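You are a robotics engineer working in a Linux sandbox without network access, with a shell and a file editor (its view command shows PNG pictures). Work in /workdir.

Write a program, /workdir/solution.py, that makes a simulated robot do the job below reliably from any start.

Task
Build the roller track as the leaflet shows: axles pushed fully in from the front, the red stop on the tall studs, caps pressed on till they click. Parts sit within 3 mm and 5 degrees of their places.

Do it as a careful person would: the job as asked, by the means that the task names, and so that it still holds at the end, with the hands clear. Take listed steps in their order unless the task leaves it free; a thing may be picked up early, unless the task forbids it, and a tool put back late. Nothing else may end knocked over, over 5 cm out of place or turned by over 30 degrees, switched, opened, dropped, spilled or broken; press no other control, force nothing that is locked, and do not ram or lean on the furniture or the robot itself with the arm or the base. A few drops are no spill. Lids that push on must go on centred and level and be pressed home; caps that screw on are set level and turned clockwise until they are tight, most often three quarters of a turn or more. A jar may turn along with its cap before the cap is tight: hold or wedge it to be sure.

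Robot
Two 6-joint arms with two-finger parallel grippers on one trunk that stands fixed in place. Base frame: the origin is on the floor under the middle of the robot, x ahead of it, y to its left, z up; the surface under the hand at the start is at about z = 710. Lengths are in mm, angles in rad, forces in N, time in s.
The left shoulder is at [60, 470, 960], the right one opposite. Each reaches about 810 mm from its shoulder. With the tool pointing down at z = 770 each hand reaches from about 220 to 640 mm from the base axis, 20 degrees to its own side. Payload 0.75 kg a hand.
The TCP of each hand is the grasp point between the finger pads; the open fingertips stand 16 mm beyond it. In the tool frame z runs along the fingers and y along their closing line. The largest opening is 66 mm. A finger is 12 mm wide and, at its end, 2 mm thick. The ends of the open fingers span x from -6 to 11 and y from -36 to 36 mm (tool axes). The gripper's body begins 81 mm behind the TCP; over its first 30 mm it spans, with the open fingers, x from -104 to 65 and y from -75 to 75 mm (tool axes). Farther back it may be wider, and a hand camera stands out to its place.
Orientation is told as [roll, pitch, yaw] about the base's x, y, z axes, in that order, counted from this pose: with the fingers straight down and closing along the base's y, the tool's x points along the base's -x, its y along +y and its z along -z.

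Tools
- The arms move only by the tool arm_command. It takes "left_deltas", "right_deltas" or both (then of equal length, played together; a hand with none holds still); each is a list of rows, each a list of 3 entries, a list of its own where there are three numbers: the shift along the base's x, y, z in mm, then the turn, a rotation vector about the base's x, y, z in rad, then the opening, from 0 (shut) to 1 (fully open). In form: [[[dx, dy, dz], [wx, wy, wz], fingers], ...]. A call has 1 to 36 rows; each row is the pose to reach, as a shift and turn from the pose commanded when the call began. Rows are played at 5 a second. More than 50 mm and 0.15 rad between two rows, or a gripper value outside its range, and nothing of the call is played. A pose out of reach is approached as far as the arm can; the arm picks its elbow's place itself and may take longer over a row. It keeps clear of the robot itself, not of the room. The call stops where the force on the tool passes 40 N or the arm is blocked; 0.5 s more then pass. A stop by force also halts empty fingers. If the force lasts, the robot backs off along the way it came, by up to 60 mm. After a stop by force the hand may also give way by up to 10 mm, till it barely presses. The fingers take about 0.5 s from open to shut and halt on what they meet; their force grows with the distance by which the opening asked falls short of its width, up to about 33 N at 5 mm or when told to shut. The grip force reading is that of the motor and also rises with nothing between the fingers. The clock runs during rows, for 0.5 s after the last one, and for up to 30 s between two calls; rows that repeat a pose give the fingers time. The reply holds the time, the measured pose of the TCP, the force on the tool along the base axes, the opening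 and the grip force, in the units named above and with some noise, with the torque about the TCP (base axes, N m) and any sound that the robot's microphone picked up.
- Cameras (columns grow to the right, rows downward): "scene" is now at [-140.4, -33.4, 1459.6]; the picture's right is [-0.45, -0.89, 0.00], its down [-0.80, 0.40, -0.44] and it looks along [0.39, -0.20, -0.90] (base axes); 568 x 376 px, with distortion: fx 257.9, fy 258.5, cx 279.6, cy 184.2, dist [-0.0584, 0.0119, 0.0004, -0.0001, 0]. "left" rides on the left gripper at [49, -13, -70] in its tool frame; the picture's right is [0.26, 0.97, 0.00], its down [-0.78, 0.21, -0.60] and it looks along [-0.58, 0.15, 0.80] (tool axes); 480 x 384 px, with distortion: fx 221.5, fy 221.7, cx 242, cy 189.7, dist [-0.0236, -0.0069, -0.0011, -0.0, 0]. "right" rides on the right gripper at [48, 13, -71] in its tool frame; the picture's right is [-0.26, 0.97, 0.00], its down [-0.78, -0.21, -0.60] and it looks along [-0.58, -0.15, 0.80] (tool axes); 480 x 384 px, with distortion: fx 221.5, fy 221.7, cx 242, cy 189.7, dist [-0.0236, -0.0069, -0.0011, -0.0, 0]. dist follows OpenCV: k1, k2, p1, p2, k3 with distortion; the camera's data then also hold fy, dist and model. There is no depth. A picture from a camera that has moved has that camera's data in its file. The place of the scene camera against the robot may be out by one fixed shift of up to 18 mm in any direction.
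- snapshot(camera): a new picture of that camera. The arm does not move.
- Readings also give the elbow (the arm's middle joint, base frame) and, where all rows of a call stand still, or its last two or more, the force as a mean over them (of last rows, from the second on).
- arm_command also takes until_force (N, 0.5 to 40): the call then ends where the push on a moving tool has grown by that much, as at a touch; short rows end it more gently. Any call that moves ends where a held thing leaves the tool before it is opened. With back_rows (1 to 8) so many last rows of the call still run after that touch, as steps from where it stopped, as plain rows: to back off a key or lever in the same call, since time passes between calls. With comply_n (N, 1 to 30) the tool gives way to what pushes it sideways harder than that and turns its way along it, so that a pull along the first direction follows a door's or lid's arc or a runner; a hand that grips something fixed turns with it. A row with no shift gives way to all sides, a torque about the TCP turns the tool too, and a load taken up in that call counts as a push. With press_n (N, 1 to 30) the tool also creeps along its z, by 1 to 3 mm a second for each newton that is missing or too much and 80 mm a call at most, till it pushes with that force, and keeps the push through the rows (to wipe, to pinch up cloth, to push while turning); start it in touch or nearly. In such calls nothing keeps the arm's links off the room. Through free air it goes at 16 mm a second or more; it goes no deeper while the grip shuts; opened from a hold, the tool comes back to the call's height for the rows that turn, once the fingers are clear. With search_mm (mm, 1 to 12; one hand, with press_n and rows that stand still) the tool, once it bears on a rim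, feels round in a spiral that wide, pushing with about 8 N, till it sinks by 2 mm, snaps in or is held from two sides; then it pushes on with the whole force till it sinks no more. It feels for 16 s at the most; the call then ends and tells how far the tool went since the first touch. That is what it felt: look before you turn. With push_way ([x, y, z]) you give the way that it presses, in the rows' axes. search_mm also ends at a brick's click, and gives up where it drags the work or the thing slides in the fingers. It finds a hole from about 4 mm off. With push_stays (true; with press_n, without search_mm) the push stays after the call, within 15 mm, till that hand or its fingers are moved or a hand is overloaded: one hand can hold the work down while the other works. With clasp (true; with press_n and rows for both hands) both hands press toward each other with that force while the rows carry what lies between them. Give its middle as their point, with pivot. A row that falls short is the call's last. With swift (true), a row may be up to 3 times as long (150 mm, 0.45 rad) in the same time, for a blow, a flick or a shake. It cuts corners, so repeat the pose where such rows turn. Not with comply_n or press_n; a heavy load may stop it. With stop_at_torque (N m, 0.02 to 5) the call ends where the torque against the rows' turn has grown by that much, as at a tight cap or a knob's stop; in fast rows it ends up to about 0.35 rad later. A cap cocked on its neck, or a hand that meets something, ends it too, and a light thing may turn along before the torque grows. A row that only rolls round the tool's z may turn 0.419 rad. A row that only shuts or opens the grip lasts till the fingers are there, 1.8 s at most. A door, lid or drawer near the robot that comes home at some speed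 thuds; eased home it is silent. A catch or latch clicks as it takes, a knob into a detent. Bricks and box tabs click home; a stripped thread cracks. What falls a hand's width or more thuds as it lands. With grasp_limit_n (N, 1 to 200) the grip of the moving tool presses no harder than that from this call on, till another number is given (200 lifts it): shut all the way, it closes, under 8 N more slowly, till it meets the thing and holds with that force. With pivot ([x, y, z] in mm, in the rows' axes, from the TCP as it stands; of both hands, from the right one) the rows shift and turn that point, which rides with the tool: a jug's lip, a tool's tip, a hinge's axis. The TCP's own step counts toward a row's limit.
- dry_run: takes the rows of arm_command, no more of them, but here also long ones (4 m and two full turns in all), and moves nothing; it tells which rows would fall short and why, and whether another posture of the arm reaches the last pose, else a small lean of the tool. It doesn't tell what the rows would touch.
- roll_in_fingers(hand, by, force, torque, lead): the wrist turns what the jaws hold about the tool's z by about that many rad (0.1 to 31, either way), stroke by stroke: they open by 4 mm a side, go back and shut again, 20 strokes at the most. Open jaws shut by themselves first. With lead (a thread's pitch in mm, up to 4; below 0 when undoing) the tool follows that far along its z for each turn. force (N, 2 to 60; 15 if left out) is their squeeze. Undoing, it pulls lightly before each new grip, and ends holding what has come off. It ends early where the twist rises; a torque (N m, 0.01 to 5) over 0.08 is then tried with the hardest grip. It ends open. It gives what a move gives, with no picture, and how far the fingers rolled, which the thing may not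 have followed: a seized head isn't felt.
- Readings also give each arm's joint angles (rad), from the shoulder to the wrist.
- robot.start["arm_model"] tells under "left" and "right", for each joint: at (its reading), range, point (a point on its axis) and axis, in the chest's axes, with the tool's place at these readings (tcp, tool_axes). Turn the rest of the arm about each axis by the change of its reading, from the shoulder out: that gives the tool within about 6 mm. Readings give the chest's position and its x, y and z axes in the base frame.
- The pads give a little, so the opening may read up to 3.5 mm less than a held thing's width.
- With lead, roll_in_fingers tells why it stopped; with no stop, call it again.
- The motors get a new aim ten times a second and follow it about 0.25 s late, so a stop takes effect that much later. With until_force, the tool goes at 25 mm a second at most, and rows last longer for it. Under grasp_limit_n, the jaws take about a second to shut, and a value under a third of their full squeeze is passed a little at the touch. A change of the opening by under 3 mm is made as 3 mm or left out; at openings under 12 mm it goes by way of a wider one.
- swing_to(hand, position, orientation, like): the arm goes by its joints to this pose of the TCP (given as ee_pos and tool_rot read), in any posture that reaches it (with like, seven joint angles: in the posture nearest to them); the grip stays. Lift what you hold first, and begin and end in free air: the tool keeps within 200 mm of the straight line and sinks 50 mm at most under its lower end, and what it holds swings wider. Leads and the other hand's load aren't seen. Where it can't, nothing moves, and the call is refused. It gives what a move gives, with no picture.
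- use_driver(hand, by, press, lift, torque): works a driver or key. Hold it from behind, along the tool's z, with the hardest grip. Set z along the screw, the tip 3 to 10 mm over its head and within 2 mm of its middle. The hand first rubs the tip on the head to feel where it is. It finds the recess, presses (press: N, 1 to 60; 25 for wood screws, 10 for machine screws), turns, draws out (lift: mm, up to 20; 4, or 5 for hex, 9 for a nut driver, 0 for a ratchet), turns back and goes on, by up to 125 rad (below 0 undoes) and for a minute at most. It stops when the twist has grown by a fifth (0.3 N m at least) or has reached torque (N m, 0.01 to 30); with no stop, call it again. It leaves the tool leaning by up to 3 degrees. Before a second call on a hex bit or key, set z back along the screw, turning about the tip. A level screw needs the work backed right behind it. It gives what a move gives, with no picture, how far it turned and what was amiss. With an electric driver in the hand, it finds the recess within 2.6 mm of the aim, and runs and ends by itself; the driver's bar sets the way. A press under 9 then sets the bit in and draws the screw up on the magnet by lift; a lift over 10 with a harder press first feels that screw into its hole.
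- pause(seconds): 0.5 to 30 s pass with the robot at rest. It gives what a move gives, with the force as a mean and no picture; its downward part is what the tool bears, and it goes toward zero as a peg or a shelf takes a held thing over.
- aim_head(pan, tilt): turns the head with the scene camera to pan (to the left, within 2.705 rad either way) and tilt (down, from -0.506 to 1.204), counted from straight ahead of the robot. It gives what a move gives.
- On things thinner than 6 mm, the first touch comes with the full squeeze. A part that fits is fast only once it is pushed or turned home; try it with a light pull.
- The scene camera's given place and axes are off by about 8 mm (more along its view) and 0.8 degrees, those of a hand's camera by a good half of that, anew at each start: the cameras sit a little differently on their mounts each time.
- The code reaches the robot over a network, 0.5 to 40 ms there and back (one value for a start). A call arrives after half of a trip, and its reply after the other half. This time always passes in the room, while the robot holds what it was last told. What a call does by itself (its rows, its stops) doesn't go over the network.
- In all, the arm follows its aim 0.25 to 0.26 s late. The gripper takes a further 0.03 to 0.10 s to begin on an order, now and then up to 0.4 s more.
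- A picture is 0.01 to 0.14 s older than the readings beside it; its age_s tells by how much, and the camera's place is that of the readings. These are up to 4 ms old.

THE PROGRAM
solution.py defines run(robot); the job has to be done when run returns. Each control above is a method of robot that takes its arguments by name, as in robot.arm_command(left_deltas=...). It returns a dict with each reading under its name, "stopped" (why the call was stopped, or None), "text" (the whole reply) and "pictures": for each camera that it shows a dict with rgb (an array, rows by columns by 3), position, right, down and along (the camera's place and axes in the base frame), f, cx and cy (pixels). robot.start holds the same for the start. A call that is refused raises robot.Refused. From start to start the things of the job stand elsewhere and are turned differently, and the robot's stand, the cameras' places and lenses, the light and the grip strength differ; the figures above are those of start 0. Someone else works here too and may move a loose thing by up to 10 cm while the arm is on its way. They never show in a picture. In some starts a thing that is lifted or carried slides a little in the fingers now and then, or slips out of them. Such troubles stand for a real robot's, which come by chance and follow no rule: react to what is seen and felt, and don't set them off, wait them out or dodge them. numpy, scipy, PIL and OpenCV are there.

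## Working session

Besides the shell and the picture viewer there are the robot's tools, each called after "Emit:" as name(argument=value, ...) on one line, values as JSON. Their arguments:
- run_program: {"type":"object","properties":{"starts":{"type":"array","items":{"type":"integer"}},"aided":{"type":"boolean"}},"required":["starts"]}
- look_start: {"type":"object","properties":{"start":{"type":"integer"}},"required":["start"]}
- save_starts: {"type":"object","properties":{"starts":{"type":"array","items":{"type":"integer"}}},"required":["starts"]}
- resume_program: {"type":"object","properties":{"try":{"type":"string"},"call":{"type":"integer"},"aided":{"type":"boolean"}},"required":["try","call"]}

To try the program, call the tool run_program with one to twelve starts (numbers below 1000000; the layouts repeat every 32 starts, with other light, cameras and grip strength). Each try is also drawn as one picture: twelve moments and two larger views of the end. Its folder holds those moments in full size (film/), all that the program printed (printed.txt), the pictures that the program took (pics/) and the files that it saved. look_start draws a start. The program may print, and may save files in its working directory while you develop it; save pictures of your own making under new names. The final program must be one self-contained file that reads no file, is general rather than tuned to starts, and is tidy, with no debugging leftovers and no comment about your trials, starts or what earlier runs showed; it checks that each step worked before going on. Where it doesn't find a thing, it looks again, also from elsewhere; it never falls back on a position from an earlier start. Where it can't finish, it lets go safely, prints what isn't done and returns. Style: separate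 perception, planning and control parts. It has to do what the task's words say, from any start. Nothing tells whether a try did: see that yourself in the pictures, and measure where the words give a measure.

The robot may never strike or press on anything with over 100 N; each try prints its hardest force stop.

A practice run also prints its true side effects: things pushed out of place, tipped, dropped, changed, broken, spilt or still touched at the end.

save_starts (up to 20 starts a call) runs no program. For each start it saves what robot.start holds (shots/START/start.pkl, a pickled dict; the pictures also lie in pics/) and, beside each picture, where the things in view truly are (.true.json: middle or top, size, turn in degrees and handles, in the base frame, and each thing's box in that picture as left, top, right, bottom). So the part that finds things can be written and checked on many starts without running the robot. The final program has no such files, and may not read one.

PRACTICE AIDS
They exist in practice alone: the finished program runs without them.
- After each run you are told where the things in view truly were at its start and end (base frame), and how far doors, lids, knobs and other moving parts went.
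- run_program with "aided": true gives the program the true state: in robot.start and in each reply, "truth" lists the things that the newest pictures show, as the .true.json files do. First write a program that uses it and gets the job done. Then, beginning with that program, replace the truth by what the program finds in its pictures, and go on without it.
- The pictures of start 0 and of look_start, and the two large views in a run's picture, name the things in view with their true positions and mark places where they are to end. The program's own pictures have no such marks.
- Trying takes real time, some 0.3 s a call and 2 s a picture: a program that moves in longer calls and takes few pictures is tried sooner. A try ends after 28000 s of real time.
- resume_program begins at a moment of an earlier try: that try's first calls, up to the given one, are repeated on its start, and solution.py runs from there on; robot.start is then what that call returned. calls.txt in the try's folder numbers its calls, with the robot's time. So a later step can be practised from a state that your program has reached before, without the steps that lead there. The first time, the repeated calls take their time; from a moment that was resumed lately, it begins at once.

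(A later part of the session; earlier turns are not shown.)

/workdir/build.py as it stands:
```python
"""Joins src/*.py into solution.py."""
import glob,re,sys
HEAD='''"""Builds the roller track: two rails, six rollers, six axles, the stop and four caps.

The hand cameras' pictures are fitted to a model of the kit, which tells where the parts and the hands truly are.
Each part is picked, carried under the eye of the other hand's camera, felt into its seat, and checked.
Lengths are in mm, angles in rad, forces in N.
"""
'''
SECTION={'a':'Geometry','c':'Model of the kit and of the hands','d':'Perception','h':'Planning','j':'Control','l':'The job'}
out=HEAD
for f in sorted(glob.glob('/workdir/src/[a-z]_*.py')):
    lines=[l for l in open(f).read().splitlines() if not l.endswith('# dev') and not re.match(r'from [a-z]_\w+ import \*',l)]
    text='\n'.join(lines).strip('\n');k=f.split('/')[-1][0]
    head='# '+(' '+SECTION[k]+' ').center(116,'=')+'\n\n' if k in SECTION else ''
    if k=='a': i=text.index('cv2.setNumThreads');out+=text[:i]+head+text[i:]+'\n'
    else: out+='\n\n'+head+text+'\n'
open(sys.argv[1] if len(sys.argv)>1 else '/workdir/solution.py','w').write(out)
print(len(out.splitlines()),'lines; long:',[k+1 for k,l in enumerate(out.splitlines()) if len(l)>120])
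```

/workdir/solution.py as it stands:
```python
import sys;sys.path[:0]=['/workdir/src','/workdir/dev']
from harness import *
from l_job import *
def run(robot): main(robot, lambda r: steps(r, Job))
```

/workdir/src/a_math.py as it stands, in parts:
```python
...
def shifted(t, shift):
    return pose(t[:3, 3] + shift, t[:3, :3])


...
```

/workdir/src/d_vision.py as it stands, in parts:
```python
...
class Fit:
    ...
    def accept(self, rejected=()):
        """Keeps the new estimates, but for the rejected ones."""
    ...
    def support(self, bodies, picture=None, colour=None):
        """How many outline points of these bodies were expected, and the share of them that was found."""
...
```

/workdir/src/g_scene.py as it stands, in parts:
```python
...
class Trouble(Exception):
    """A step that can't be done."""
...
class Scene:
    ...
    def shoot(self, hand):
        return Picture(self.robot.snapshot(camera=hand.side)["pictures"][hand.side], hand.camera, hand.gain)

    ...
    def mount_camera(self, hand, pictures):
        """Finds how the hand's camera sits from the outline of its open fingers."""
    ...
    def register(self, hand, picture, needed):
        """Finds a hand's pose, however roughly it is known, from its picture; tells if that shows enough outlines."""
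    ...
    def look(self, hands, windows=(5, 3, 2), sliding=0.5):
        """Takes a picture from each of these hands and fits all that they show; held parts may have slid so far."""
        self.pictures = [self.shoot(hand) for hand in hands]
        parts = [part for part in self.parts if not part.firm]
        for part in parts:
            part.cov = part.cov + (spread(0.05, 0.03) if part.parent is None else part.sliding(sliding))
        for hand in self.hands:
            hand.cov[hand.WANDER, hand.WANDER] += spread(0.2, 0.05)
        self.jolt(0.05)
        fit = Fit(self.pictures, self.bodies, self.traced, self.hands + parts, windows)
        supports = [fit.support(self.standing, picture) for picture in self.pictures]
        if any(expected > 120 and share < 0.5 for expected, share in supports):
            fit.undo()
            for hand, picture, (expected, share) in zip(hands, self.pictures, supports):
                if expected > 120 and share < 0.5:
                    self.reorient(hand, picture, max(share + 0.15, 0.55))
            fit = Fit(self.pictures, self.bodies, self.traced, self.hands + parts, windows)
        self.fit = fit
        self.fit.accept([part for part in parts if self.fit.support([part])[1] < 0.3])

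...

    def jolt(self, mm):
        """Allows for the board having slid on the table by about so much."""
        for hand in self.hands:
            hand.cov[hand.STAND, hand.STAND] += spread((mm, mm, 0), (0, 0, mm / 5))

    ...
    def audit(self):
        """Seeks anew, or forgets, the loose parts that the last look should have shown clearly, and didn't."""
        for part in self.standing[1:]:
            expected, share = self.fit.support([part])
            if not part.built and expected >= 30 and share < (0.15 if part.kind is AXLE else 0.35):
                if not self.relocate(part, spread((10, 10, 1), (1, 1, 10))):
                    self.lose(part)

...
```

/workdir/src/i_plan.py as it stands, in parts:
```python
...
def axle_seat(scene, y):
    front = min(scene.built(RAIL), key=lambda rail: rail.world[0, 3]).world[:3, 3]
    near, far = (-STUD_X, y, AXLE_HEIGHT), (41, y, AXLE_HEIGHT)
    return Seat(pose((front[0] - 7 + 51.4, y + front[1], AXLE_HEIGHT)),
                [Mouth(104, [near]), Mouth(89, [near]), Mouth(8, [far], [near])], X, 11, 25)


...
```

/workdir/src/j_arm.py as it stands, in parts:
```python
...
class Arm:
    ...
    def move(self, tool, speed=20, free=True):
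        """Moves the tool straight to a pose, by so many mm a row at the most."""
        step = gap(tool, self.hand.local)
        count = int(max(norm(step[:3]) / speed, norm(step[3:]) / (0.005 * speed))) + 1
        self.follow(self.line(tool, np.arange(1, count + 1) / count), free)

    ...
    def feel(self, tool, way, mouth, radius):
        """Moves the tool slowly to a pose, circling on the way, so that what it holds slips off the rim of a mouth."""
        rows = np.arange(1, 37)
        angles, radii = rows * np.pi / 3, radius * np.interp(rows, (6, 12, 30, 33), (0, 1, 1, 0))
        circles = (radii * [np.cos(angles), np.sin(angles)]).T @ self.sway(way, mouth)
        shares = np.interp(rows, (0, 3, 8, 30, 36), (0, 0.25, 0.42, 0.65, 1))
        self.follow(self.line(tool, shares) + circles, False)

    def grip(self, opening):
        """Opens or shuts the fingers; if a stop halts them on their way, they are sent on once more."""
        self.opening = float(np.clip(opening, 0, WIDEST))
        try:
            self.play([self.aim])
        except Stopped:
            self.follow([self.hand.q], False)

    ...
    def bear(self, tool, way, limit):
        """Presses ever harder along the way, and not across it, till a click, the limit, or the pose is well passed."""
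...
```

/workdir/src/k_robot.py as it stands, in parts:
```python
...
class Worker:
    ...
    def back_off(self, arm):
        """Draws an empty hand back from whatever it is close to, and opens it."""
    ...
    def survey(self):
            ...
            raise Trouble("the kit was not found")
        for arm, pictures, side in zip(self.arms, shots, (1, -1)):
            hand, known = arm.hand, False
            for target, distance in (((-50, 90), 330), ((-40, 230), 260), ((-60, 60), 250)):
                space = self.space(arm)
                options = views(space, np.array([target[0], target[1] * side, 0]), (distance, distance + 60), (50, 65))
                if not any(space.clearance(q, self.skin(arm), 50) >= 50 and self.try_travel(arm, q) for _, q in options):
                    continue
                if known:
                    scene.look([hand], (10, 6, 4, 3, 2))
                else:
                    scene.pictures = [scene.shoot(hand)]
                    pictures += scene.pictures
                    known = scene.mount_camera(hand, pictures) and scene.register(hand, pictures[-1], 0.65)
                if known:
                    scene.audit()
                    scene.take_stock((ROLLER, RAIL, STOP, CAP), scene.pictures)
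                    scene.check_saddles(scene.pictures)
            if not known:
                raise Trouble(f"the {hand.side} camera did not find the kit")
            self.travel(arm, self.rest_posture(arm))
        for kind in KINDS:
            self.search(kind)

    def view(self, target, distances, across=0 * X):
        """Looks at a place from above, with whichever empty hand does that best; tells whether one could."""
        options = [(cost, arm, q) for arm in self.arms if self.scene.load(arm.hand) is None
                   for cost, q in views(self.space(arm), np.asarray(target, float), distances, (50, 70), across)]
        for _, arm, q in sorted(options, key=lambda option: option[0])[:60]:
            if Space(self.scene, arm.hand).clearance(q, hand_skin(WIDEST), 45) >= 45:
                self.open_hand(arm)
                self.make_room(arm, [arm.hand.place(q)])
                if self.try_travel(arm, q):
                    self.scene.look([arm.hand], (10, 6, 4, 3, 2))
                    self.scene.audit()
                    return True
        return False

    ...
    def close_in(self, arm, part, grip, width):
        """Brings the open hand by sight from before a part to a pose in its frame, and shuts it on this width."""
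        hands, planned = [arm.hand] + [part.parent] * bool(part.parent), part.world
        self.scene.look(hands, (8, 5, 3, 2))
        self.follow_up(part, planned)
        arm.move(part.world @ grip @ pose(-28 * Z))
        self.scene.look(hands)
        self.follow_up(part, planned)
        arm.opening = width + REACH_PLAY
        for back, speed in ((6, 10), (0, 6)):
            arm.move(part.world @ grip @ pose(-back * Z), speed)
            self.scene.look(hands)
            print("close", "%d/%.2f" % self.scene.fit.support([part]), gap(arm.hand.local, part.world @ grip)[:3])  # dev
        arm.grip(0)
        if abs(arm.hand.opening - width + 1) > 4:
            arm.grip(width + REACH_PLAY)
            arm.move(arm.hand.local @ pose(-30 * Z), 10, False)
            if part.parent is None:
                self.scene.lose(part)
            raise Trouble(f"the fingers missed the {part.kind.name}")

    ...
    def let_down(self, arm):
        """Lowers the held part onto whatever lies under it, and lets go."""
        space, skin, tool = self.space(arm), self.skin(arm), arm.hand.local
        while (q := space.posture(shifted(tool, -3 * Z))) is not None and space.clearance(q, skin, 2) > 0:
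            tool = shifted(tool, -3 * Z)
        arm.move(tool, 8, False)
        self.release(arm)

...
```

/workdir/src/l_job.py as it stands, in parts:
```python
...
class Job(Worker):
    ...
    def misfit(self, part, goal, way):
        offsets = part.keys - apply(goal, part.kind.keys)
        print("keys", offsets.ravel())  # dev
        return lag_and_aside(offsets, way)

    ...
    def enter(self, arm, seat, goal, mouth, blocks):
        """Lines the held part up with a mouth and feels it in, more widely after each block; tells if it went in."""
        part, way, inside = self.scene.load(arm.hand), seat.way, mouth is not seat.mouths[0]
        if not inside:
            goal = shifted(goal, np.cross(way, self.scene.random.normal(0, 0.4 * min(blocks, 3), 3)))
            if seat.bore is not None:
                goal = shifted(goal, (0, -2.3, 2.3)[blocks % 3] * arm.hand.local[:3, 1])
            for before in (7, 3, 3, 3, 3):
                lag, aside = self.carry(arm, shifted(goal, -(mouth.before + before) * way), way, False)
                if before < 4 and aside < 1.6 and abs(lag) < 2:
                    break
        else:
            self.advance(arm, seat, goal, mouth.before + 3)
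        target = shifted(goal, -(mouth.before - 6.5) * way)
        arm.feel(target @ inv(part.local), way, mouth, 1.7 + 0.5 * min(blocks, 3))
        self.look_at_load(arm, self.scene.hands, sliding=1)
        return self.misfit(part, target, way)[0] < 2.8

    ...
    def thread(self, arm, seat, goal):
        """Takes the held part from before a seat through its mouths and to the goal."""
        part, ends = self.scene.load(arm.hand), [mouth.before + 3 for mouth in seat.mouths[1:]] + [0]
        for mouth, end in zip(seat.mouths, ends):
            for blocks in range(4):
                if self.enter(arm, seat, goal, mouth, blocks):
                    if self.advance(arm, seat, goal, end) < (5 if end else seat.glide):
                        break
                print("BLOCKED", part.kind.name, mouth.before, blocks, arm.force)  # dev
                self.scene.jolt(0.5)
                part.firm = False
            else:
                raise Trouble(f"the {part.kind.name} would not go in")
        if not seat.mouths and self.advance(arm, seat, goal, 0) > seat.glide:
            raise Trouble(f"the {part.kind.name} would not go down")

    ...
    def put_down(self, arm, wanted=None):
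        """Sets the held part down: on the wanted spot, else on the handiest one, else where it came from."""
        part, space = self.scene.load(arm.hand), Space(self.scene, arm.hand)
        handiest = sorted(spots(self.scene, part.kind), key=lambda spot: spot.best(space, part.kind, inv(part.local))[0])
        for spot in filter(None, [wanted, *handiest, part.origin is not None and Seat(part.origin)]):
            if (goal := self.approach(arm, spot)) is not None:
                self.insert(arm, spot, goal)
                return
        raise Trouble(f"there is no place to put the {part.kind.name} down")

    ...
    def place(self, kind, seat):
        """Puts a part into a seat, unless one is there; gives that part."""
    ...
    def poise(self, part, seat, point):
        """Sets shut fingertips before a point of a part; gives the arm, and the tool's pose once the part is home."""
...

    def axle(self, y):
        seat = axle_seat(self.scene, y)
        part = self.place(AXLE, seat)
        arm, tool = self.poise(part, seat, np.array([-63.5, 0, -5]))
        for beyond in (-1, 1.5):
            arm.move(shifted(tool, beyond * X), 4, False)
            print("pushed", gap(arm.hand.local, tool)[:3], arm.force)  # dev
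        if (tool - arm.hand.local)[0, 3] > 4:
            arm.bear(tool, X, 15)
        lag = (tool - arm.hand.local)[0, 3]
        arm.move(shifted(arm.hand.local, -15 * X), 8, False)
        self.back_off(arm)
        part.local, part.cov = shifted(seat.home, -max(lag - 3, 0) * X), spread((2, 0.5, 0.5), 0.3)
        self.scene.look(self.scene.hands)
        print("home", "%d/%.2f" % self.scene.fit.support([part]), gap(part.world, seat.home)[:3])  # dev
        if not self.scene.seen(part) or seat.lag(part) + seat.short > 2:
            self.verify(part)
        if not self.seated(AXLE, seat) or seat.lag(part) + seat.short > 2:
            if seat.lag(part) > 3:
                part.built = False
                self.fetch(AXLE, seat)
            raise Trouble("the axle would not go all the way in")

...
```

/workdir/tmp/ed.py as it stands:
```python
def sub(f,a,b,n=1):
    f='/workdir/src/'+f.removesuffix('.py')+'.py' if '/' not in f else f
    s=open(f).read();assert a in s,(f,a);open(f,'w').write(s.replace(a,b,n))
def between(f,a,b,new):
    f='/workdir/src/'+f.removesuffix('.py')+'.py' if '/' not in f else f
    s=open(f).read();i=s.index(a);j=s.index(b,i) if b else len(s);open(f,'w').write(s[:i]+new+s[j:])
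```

```bash
cd /workdir; cat src/h_space.py; sed -n 1,400p src/c_model.py; cat tmp/sum.sh; cat tmp/ed.py
```

```text
from g_scene import *

BODY_SKIN = np.vstack([solid.shell(4, 14) for solid in hand_solids() + [camera_solid()]])
FINGER_SKIN = np.vstack([solid.skin(spacing) for solid, spacing in zip(finger_solids(1), (4, 10))])
# The robot's own platform, in the base frame, with the distance that the arms keep from it.
PLATFORM = box((-300, 183), (-700, 700), (600, 848), "other")
ARM_MARGIN = 35
FULL_STRETCH = 603


def hand_skin(opening):
    finger = FINGER_SKIN + opening / 2 * Y
    return np.vstack([BODY_SKIN, finger, finger * (1, -1, 1)])


def forearm_skin(hand, q):
    elbow, wrist = apply(hand.stand, hand.chain.links(hand.true_angles(q))[0][1:3])
    return (np.linspace(elbow, wrist, 10)[:, None] + 38 * np.vstack([np.eye(3), -np.eye(3)])).reshape(-1, 3)


class Obstacles:
    """Solids to be kept clear of, each given with its pose and a margin."""

    def __init__(self, entries):
        self.entries = [(solid, inv(t), margin) for solid, t, margin in entries]
        self.low = np.array([apply(t, solid.corners).min(0) - margin for solid, t, margin in entries])
        self.high = np.array([apply(t, solid.corners).max(0) + margin for solid, t, margin in entries])

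    def clearance(self, points, enough):
        """The least distance of the points beyond the margins, if that is less than enough."""
        near = (self.low < points.max(0) + enough) & (self.high > points.min(0) - enough)
        for k in np.flatnonzero(near.all(1)):
            close = points[((points > self.low[k] - enough) & (points < self.high[k] + enough)).all(1)]
            if len(close):
                solid, to_solid, margin = self.entries[k]
                enough = min(enough, solid.clearance(apply(to_solid, close)).min() - margin)
                if enough < -2:
                    break
        return enough


def arm_entries(hand):
    entries = [(solid, body.world, ARM_MARGIN) for body in hand.bodies for solid in body.solids]
    return entries + [(Solid(forearm_skin(hand, hand.q), "other", False), np.eye(4), ARM_MARGIN)]


class Space:
    """Where one hand can go among the things of the scene, but for those ignored, and the given entries."""

    def __init__(self, scene, hand, entries=(), ignored=()):
        bodies = [scene.kit, scene.room] + [p for p in scene.parts if p not in ignored and p.parent is not hand]
        tottery = [part for part in scene.loose(RAIL) if part.kind is not FLAT_RAIL]
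        things = [(solid, body.world, 4 * (body in tottery)) for body in bodies for solid in body.solids
                  if solid.colour != "hole"]
        self.hand, self.whim = hand, scene.whim
        self.obstacles = Obstacles(things + [(PLATFORM, hand.stand, -12), *entries])

    def leeway(self, q):
        """How far the joints are from their limits, at the least."""
        return ((q[:, None] - self.hand.chain.limits) * (1, -1)).min()

    def posture(self, tool):
        """The posture for this pose, if it is clear of the joints' limits and of a straight elbow or wrist."""
        q = self.hand.posture(tool)
        if q is None or self.leeway(q) < 0 or self.stretch(q) > FULL_STRETCH or abs(q[3]) > 1.9 or abs(q[4]) < 0.15:
            return None
        return q

    def stretch(self, q):
        corners = self.hand.chain.links(q)[0]
        return norm(corners[2] - corners[0])

    def effort(self, q):
        """How awkward a posture is: stretched, leaning, twisted, near a limit, or with a nearly straight wrist."""
        tilt, stretch = np.arccos(np.clip(-self.hand.chain.links(q)[2][2, 2], -1, 1)), self.stretch(q)
        terms = [(stretch - 480) / 40, (stretch - 585) / 3, tilt / (25 * DEG), abs(q[5]) / 2.5, (abs(q[5]) - 2.8) * 20,
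                 (0.1 - self.leeway(q)) * 40, (0.4 - abs(q[4])) * 12]
        return (np.maximum(terms, 0) ** 2).sum()

    def berth(self, q, skin, enough):
        """How far the arm is from all obstacles in this posture, with skin as the points that go with the tool."""
        points = np.vstack([apply(self.hand.place(q), skin), forearm_skin(self.hand, q)])
        return self.obstacles.clearance(points, enough)

    def clearance(self, q, skin, enough=20):
        """The same for a posture to work in, which should also leave some room to the platform."""
        platform = PLATFORM.clearance(apply(self.hand.chain.pose(q), skin)).min()
        return self.berth(q, skin, enough if platform > 12 else min(enough, 1 + platform / 4))

    def withdrawn(self, q, up, back):
        """The posture with the tool higher, and nearer to the shoulder."""
        tool = self.hand.place(q)
        way = unit((apply(self.hand.stand, self.hand.chain.shoulder) - tool[:3, 3]) * (1, 1, 0))
        return self.posture(shifted(tool, up * Z + back * way))

    def between(self, a, b, mm, rad):
        """Postures on the line from a to b, so close that the tool moves about so far from one to the next."""
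        poses = [self.hand.chain.pose(q) for q in np.linspace(a, b, 5)]
        steps = np.abs([gap(t, before) for before, t in zip(poses, poses[1:])])
        count = 4 * max(np.linalg.norm(steps[:, :3], axis=1).max() / mm, np.linalg.norm(steps[:, 3:], axis=1).max() / rad)
        return list(np.linspace(a, b, int(count) + 2)[1:])

    def route(self, goal, skin, margin):
        """The corners of a clear way to the goal posture; None if there is none."""
        start = self.hand.q
        ends = [(q, self.hand.place(q)[:3, 3], self.berth(q, skin, margin) - 1.5) for q in (start, goal)]

        def clear(a, b):
            for q in self.between(a, b, 16, 0.1):
                at = self.hand.place(q)[:3, 3]
                needed = min([margin] + [least + 0.15 * norm(at - end) for _, end, least in ends])
                if self.berth(q, skin, margin) < needed:
                    return False
            return True

        lifts = [(0, 0), (30, 0), (60, 15), (100, 40), (60, 100), (150, 100), (60, -50), (220, 160)]
        firsts, lasts = ([self.withdrawn(q, *lift) if any(lift) else q for lift in lifts] for q in (start, goal))
        firsts = [(k, q) for k, q in enumerate(firsts) if q is not None and (not k or clear(start, q))]
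        lasts = [(k, q) for k, q in enumerate(lasts) if q is not None and (not k or clear(q, goal))]
        pairs = [(a, b) for (_, a), (_, b) in sorted(product(firsts, lasts), key=lambda p: p[0][0] ** 2 + p[1][0] ** 2)]
        for first, last in pairs:
            if clear(first, last):
                return [first, last, goal]
        for (first, last), lift in product(pairs[:9:2], ((70, 0), (50, -80), (140, 60))):
            middle = self.withdrawn((first + last) / 2, *lift)
            if middle is not None and clear(first, middle) and clear(middle, last):
                return [first, middle, last, goal]
        return None
from b_solids import *

# The kit's frame has its origin on the board under the middle of the base plate; x to the back, y to the left.
TABLE_TOP, PLATE_TOP, RAIL_TOP, STOP_TOP = -12, 12, 54, 76
STUD_X, STUD_Y, STUD_OVERHANG = 48, 143.1, 10.2
SLOTS = (np.arange(6) - 2.5) * 42
AXLE_HEIGHT, SHAFT_RADIUS = 42.2, 3.4
BOARD = box((-204.6, 119.2), (-350, 350), (TABLE_TOP, 0), "board", True)
PLATE = box((-62, 62), (-159.5, 159.5), (0, PLATE_TOP), "plate", True)
RUNNERS = [pose((x, y, 15)) for x in (-129.5, -17.5) for y in (200, 258, 316)]
SADDLES = [pose((x, y, 12.3)) for x in (-114, 38) for y in (-215, -265, -315)]
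# The fingers in the tool's frame: the x of their middle, the z of their ends, and their widest opening.
FINGER_X, FINGER_END, WIDEST = 3.5, 16, 66


def kit_solids():
    solids = [BOARD, PLATE]
    for x in (-STUD_X, STUD_X):
        for y, top in ((STUD_Y, RAIL_TOP), (-STUD_Y, STOP_TOP)):
            solids.append(turned(Z, [(PLATE_TOP, 3), (top + STUD_OVERHANG, 3)], (x, y, 0), "steel", False))
    for x in (-24, 24):
        solids.append(box((x - 2.85, x + 2.85), (-131, 131), (PLATE_TOP, 25.8), "black", True))
        for y in np.arange(-3, 4) * 42:
            solids.append(Solid([(x + a * 2.85, y + b * half, z) for a in (-1, 1) for b in (-1, 1)
                                 for half, z in ((5.05, 25.8), (5.05, 42.5), (1, 47.1))], "black"))
    for x, y, _ in (runner[:3, 3] for runner in RUNNERS):
        solids.append(box((x - 32, x + 32), (y - 13, y + 13), (0, 3.5), "wood"))
    for x, y, _ in (saddle[:3, 3] for saddle in SADDLES):
        solids += [box((x + at - 4, x + at + 4), (y - 9.5, y + 9.5), (0, 11), "wood") for at in (-35, 42)]
    return solids


def room_solids():
    """The table, the leaflet on its stand, and the back of the table, which the hands keep out of."""
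    leaflet = [(x, y, z) for y in (-212, 212) for x, z in ((126, TABLE_TOP), (280, 256), (325, TABLE_TOP))]
    return [box((-400, 600), (-600, 900), (-60, TABLE_TOP), "other"), Solid(leaflet, "other", False),
            box((150, 600), (370, 900), (TABLE_TOP, 300), "other")]


def finger_solids(side):
    """One finger, with its pad at y = 0."""
    tip = [(x, y, FINGER_END) for x in (-4.9, 4.9) for y in (0, 1.8)]
    wedge = tip + [(19.5, 5, -33.6), (15.4, 24.5, -36), (-23.3, 5, -36), (-23.3, 20, -36)]
    knuckle = [(x, y, z) for y in (7, 23.5)
               for x, z in ((17, -34), (27, -45), (28, -55), (22, -66), (16, -85), (-20, -85), (-24, -36))]
    return [Solid(np.multiply(corners, (1, side, 1)) + FINGER_X * X, "finger", corners is wedge)
            for corners in (wedge, knuckle)]


def hand_solids():
    """The slide that carries the fingers, the motor behind it, and the bracket."""
    return [box((-30, 32), (-75, 75), (-111, -81), "other"), box((-32, 32), (-32, 32), (-200, -111), "other"),
            box((-104, -32), (-34, 34), (-155, -100), "other")]


def camera_solid():
    return box((32, 66), (-24, 24), (-98, -66), "other")


QUARTER_ROLL, HALF_TURN = pose(r=rot(Y * np.pi / 2)), pose(r=rot(Z * np.pi))


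class Kind:
    """A kind of part: its shape, how it rests, how it is gripped, and the points that have to line up with its seat.

    A bar that has toppled over counts as another kind. Its twin is the kind whose outline can't be told from its own.
    """

    def __init__(self, name, count, solids, rest, width, closing, grips, depth, keys, axis=None, reversible=True):
        self.name, self.count, self.solids, self.axis = name, count, solids, axis
        self.rest, self.width, self.length = rest, width, max((s.high - s.low).max() for s in solids)
        self.closing, self.grips, self.depth = closing, np.array(grips, float), depth
        self.keys, self.ends = np.array(keys, float), [np.eye(4), HALF_TURN][:1 + reversible]
        self.filled = [solid for solid in solids if solid.colour != "hole"]
        self.skin = np.vstack([solid.skin(8) for solid in self.filled])
        self.proper, self.outlines, self.righted, self.twin = self, [self], None, None

    def toppled(self, offsets, height, depth, reversible=True):
        """The kind that this bar becomes as it rolls over by a quarter turn; it is gripped so far along and up it."""
        solids = [Solid(apply(QUARTER_ROLL, solid.corners), solid.colour) for solid in self.solids]
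        half, grips = solids[0].high, [(0, y, height) for y in either_way(*offsets)]
        kind = Kind(self.name, self.count, solids, pose(half * Z), 2 * half[0], X, grips, depth, self.keys, None,
                    reversible)
        kind.proper, kind.righted = self.proper, self
        return kind


RAIL = Kind("rail", 2, [box((-7, 7), (-155, 155), (-21, 21), "blue", True)]
            + [hole(Z, 3.5, (0, y, z)) for y in (-STUD_Y, STUD_Y) for z in (-21, 21)]
            + [hole(X, 4, (x, y, AXLE_HEIGHT - PLATE_TOP - 21)) for x in (-7, 7) for y in SLOTS],
            rest=pose(21 * Z), width=14, closing=X, grips=[(0, y, 10) for y in either_way(15, 30)], depth=12,
            keys=[(0, -STUD_Y, -21), (0, STUD_Y, -21)])
STOP = Kind("stop", 1, [box((-10, 10), (-59, 59), (-11, 11), "red", True)]
            + [hole(Z, 3.5, (0, y, z)) for y in (-STUD_X, STUD_X) for z in (-11, 11)],
            rest=pose(11 * Z), width=20, closing=X, grips=[(0, y, 3) for y in either_way(20, 35, 48)], depth=8,
            keys=[(0, -STUD_X, -11), (0, STUD_X, -11)])
ROLLER = Kind("roller", 6, [turned(X, [(-40, 15), (40, 15)], (0, 0, 0), "orange")]
              + [hole(X, 4.2, (x, 0, 0)) for x in (-40, 40)],
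              rest=pose(15 * Z), width=30, closing=Y, grips=[(0, 0, 0)], depth=5.5,
              keys=[(-40, 0, 0), (40, 0, 0)], axis=X)
AXLE = Kind("axle", 6, [turned(X, [(-63.5, 8), (-51.4, 8)], (0, 0, 0), "black"),
                        turned(X, [(-51.4, SHAFT_RADIUS), (60.5, SHAFT_RADIUS), (63.5, 1.5)], (0, 0, 0), "steel")],
            rest=pose(5.8 * Z, rot(2.45 * DEG * Y)), width=16, closing=Y, grips=[(-59, 0, 0)], depth=6,
            keys=[(63.5, 0, 0), (0, 0, 0)], axis=X, reversible=False)
CAP = Kind("cap", 4, [turned(Z, [(-8.5, 9), (6, 9), (8.5, 6.5)], (0, 0, 0), "yellow")],
           rest=pose(8.5 * Z), width=18, closing=Y, grips=[(0, 0, 1)], depth=5,
           keys=[(0, 0, -8.5)], axis=Z, reversible=False)
KINDS = (ROLLER, RAIL, STOP, CAP, AXLE)
FLAT_RAIL, TIPPED_STOP = RAIL.toppled((15, 30, 50), 0, 4.5, False), STOP.toppled((20, 35, 48), 3, 8)
UPTURNED_RAIL = FLAT_RAIL.toppled((15, 30), 10, 12)
RAIL.twin, UPTURNED_RAIL.twin, FLAT_RAIL.twin = UPTURNED_RAIL, RAIL, FLAT_RAIL
STOP.twin, TIPPED_STOP.twin = TIPPED_STOP, STOP
RAIL.outlines, STOP.outlines = [RAIL, FLAT_RAIL], [STOP, TIPPED_STOP]
#!/bin/bash
for r in runs/$1_*; do echo "$r: snaps $(grep -c 'heard.*snap' $r/log.txt) thuds $(grep -c 'heard.*thud' $r/log.txt) blocked $(grep BLOCKED $r/log.txt | awk '{print $4 $5}' | sort | uniq -c | awk '{printf "%s:%s ",$2,$1}') final $(grep ' final ' $r/log.txt | awk '{printf "%s ",$4}')"; grep -E "TROUBLE|STOPPED|FAILED|hand over" $r/log.txt | cut -c1-110 | head -${2:-14}; done
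def sub(f,a,b,n=1):
    f='/workdir/src/'+f.removesuffix('.py')+'.py' if '/' not in f else f
    s=open(f).read();assert a in s,(f,a);open(f,'w').write(s.replace(a,b,n))
def between(f,a,b,new):
    f='/workdir/src/'+f.removesuffix('.py')+'.py' if '/' not in f else f
    s=open(f).read();i=s.index(a);j=s.index(b,i) if b else len(s);open(f,'w').write(s[:i]+new+s[j:])
```

```bash
cd /workdir; sed -n '/^class Fit/,/^class /p' src/d_vision.py | head -120; cat src/f_hand.py
```

```text
class Fit:
    """Moves the estimates until the outlines of the traced bodies lie on the edges of the pictures."""

    def __init__(self, pictures, bodies, traced, estimates, windows, first_steps=None):
        self.estimates = estimates
        ends = np.cumsum([len(estimate.cov) for estimate in estimates])
        self.slices = [slice(end - len(estimate.cov), end) for estimate, end in zip(estimates, ends)]
        self.prior = block_diag(*(np.linalg.inv(estimate.cov) for estimate in estimates))
        self.total = np.zeros(ends[-1])
        self._move(np.concatenate([(first_steps or {}).get(e, np.zeros(len(e.cov))) for e in estimates]))
        for window in windows:
            self.edges = [Edges(picture, bodies, traced) for picture in pictures]
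            self.edges = [edges.match(window) for edges in self.edges if len(edges.owner)]
            for scale in (window / 2, window / 3, window / 4):
                self._step(scale)

    def _move(self, step):
        self.total += step
        for estimate, at in zip(self.estimates, self.slices):
            estimate.nudge(step[at])

    def _step(self, scale):
        self.information, pull = self.prior.copy(), -self.prior @ self.total
        for edges in self.edges:
            jacobian = edges.linearised(self.estimates)
            weight = edges.weights() / (1 + (edges.residual / scale) ** 2) / max(1, scale)
            self.information += jacobian.T @ (jacobian * weight[:, None])
            pull -= jacobian.T @ (weight * edges.residual)
        self._move(np.linalg.solve(self.information, pull))

    def accept(self, rejected=()):
        """Keeps the new estimates, but for the rejected ones."""
        cov = np.linalg.inv(self.information)
        for estimate, at in zip(self.estimates, self.slices):
            if estimate in rejected:
                estimate.nudge(-self.total[at])
            else:
                estimate.cov = (cov[at, at] + cov[at, at].T) / 2

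    def undo(self):
        for estimate, at in zip(self.estimates, self.slices):
            estimate.nudge(-self.total[at])

    def support(self, bodies, picture=None, colour=None):
        """How many outline points of these bodies were expected, and the share of them that was found."""
        expected = found = 0
        for edges in (edges for edges in self.edges if picture in (None, edges.picture)):
            mine = np.array([body in bodies for body in edges.bodies])[edges.owner] & ~edges.crease
            mine &= colour is None or edges.inner == NAMES.index(colour)
            expected += mine.sum()
            found += (mine & (edges.quality > 0) & (np.abs(edges.residual) < 1.2)).sum()
        return int(expected), found / max(expected, 1)
from e_chain import *


class Hand(Frame):
    """Where a hand truly is in the kit's frame: what its joints read, put right by errors that pictures pin down.

    The errors are the pose of the arm's stand, the joints' zeros, their sag under load, the seat of the gripper,
    and a rest that wanders as the arm moves.
    """

    STAND, ZEROS, SAG, SEAT, WANDER = slice(0, 6), slice(6, 12), slice(12, 18), slice(18, 21), slice(21, 27)
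    WANDERING = spread(0.6, 0.2)

    def __init__(self, side, start):
        joints = np.diag(np.r_[12, 8, 15, 35, 35, 40, 0.1, 0.5, 1.5, 4, 4, 0.1] ** 2 * 1e-6)
        cov = block_diag(spread((20, 20, 12), (0.3, 0.3, 1.2)), joints, np.diag([0.5, 0.5, 4]), self.WANDERING)
        super().__init__(np.eye(4), cov, solids=hand_solids() + [camera_solid()])
        self.prior = cov.copy()
        self.side, self.chain = side, Chain(start["arm_model"][side], np.array(start["chest position"]))
        self.base, self.errors, self.q, self.gain = np.eye(4), np.zeros(len(cov)), None, np.ones(3)
        self.fingers = [Frame(np.eye(4), None, self, finger_solids(sign)) for sign in (-1, 1)]
        self.read(start)
        self.lens = start["pictures"][side]
        self.camera = Frame(inv(self.local) @ camera_pose(self.lens), spread(5, 0.4), self)

    @property
    def bodies(self):
        return [self] + self.fingers

    @property
    def stand(self):
        """The base frame as this arm has it, in the kit's frame."""
        return nudged(np.eye(4), self.errors[self.STAND]) @ self.base

    def read(self, reply):
        q = np.array(reply[self.side + "_joint angles"])[JOINTS]
        if self.q is not None:
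            kept = np.ones(len(self.cov))
            kept[self.WANDER] = share = np.exp(-np.abs(q - self.q).sum() / 0.6)
            self.errors, self.cov = self.errors * kept, self.cov * np.outer(kept, kept)
            self.cov[self.WANDER, self.WANDER] += (1 - share ** 2) * self.WANDERING
        self.set(q, reply[self.side + "_grip_width"])

    def set(self, q, opening):
        self.q, self.opening, self.local = q, opening, self.place(q)
        for finger, sign in zip(self.fingers, (-1, 1)):
            finger.local = pose(sign * opening / 2 * Y)

    def true_angles(self, q):
        return q + self.errors[self.ZEROS] + self.errors[self.SAG] * self.chain.loads(q)

    def place(self, q):
        """The tool's pose where the joints read q."""
        tool = self.stand @ self.chain.pose(self.true_angles(q)) @ pose(self.errors[self.SEAT])
        return nudged(tool, self.errors[self.WANDER])

    def posture(self, tool):
        """What the joints read with the tool at this pose; None out of reach."""
        tool = inv(self.stand) @ nudged(tool, -self.errors[self.WANDER]) @ pose(-self.errors[self.SEAT])
        q = self.chain.solve(tool)
        return None if q is None else 2 * q - self.true_angles(q)

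    def freedom(self):
        stand = np.eye(6)
        stand[:3, 3:] = np.cross(self.local[:3, 3], np.eye(3))
        joints = np.kron(np.eye(2), self.stand[:3, :3]) @ self.chain.jacobian(self.true_angles(self.q))
        seat = np.vstack([self.local[:3, :3], np.zeros((3, 3))])
        return self, np.hstack([stand, joints, joints * self.chain.loads(self.q), seat, np.eye(6)])

    def nudge(self, step):
        self.errors = self.errors + step
        self.local = self.place(self.q)
```

```bash
cd /workdir; cp -r src tmp/src_ctx10; cat > tmp/e1.py <<'EOF'
from ed import *
between('g_scene', "        fit = Fit(self.pictures, self.bodies, self.traced, self.hands + parts, windows)\n        supports", "    def jolt", '''        self.fit = Fit(self.pictures, self.bodies, self.traced, self.hands + parts, windows)
        self.fit.accept([part for part in parts if self.fit.support([part])[1] < 0.3])

    def review(self, hand):
        """Takes a wide look, and finds the hand anew if the kit isn't where it was, as after it has been pushed."""
        self.look([hand], (10, 6, 4, 3, 2))
        expected, share = self.fit.support([self.kit])
        print("review", expected, round(share, 2))  # dev
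        if expected > 120 and share < 0.4:
            known, hand.cov = hand.cov, hand.cov + 0.3 * hand.prior
            if not self.register(hand, self.pictures[0], 0.65):
                hand.cov = known
                return
            self.jolt(5)
        self.audit()

''')
sub('k_robot', '''                if known:
                    scene.look([hand], (10, 6, 4, 3, 2))
                else:
                    scene.pictures = [scene.shoot(hand)]
                    pictures += scene.pictures
                    known = scene.mount_camera(hand, pictures) and scene.register(hand, pictures[-1], 0.65)
                if known:
                    scene.audit()
                    scene.take_stock''', '''                if known:
                    scene.review(hand)
                else:
                    scene.pictures = [scene.shoot(hand)]
                    pictures += scene.pictures
                    if known := scene.mount_camera(hand, pictures) and scene.register(hand, pictures[-1], 0.65):
                        scene.audit()
                if known:
                    scene.take_stock''')
sub('k_robot', '''                    self.scene.look([arm.hand], (10, 6, 4, 3, 2))
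                    self.scene.audit()
''', '''                    self.scene.review(arm.hand)
''')
sub('k_robot', "        arm.opening = width + REACH_PLAY\n", "        arm.grip(width + REACH_PLAY)\n")
sub('l_job', "        return self.misfit(part, target, way)[0] < 2.8", "        return self.misfit(part, target, way)[0] < (4.5 if inside else 2.8)")
sub('l_job', '''                self.scene.jolt(0.5)
                part.firm = False
            else:''', '''                self.scene.jolt(0.5)
                part.firm &= mouth is not seat.mouths[0]
                if blocks and seat.bore is not None and mouth is seat.mouths[-1]:
                    break
            else:''')
sub('l_job', '''        """Takes the held part from before a seat through its mouths and to the goal."""''',
 '''        """Takes the held part through a seat's mouths to the goal; a bore's last one can be left to the fingertips."""''')
sub('l_job', '''        raise Trouble(f"there is no place to put the {part.kind.name} down")''', '''        if self.scene.setbacks > 1:
            self.let_down(arm)
        raise Trouble(f"there is no place to put the {part.kind.name} down")''')
between('l_job', "    def axle(self, y):", "        part.local, part.cov = shifted(seat.home, -max(lag - 3", '''    def push_in(self, part, seat):
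        """Pushes an axle home with the fingertips, first feeling for the far rail's hole; gives the way left."""
        arm, tool = self.poise(part, seat, np.array([-63.5, 0, -5]))
        feeling = seat.lag(part) > 4
        if feeling:
            arm.feel(shifted(tool, -10 * X), X, Mouth(0, [tool[:3, 3]]), 2)
            print("felt", gap(arm.hand.local, tool)[:3], arm.force)  # dev
        if not feeling or (tool - arm.hand.local)[0, 3] < 16:
            for beyond in (-1, 1.5):
                arm.move(shifted(tool, beyond * X), 4, False)
                print("pushed", gap(arm.hand.local, tool)[:3], arm.force)  # dev
            if (tool - arm.hand.local)[0, 3] > 4:
                arm.bear(tool, X, 15)
        lag = (tool - arm.hand.local)[0, 3]
        arm.move(shifted(arm.hand.local, -15 * X), 8, False)
        self.back_off(arm)
        return lag

    def axle(self, y):
        seat = axle_seat(self.scene, y)
        part = self.place(AXLE, seat)
        lag = self.push_in(part, seat)
''')
EOF
PYTHONPATH=$PYTHONPATH:tmp python3 tmp/e1.py && cd src && python3 -c "import l_job" && cd .. && python3 build.py tmp/built.py | cut -c1-100
```

```text
2455 lines; long: [990, 991, 1344, 1541, 1717, 1950, 2201, 2253, 2416]
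```

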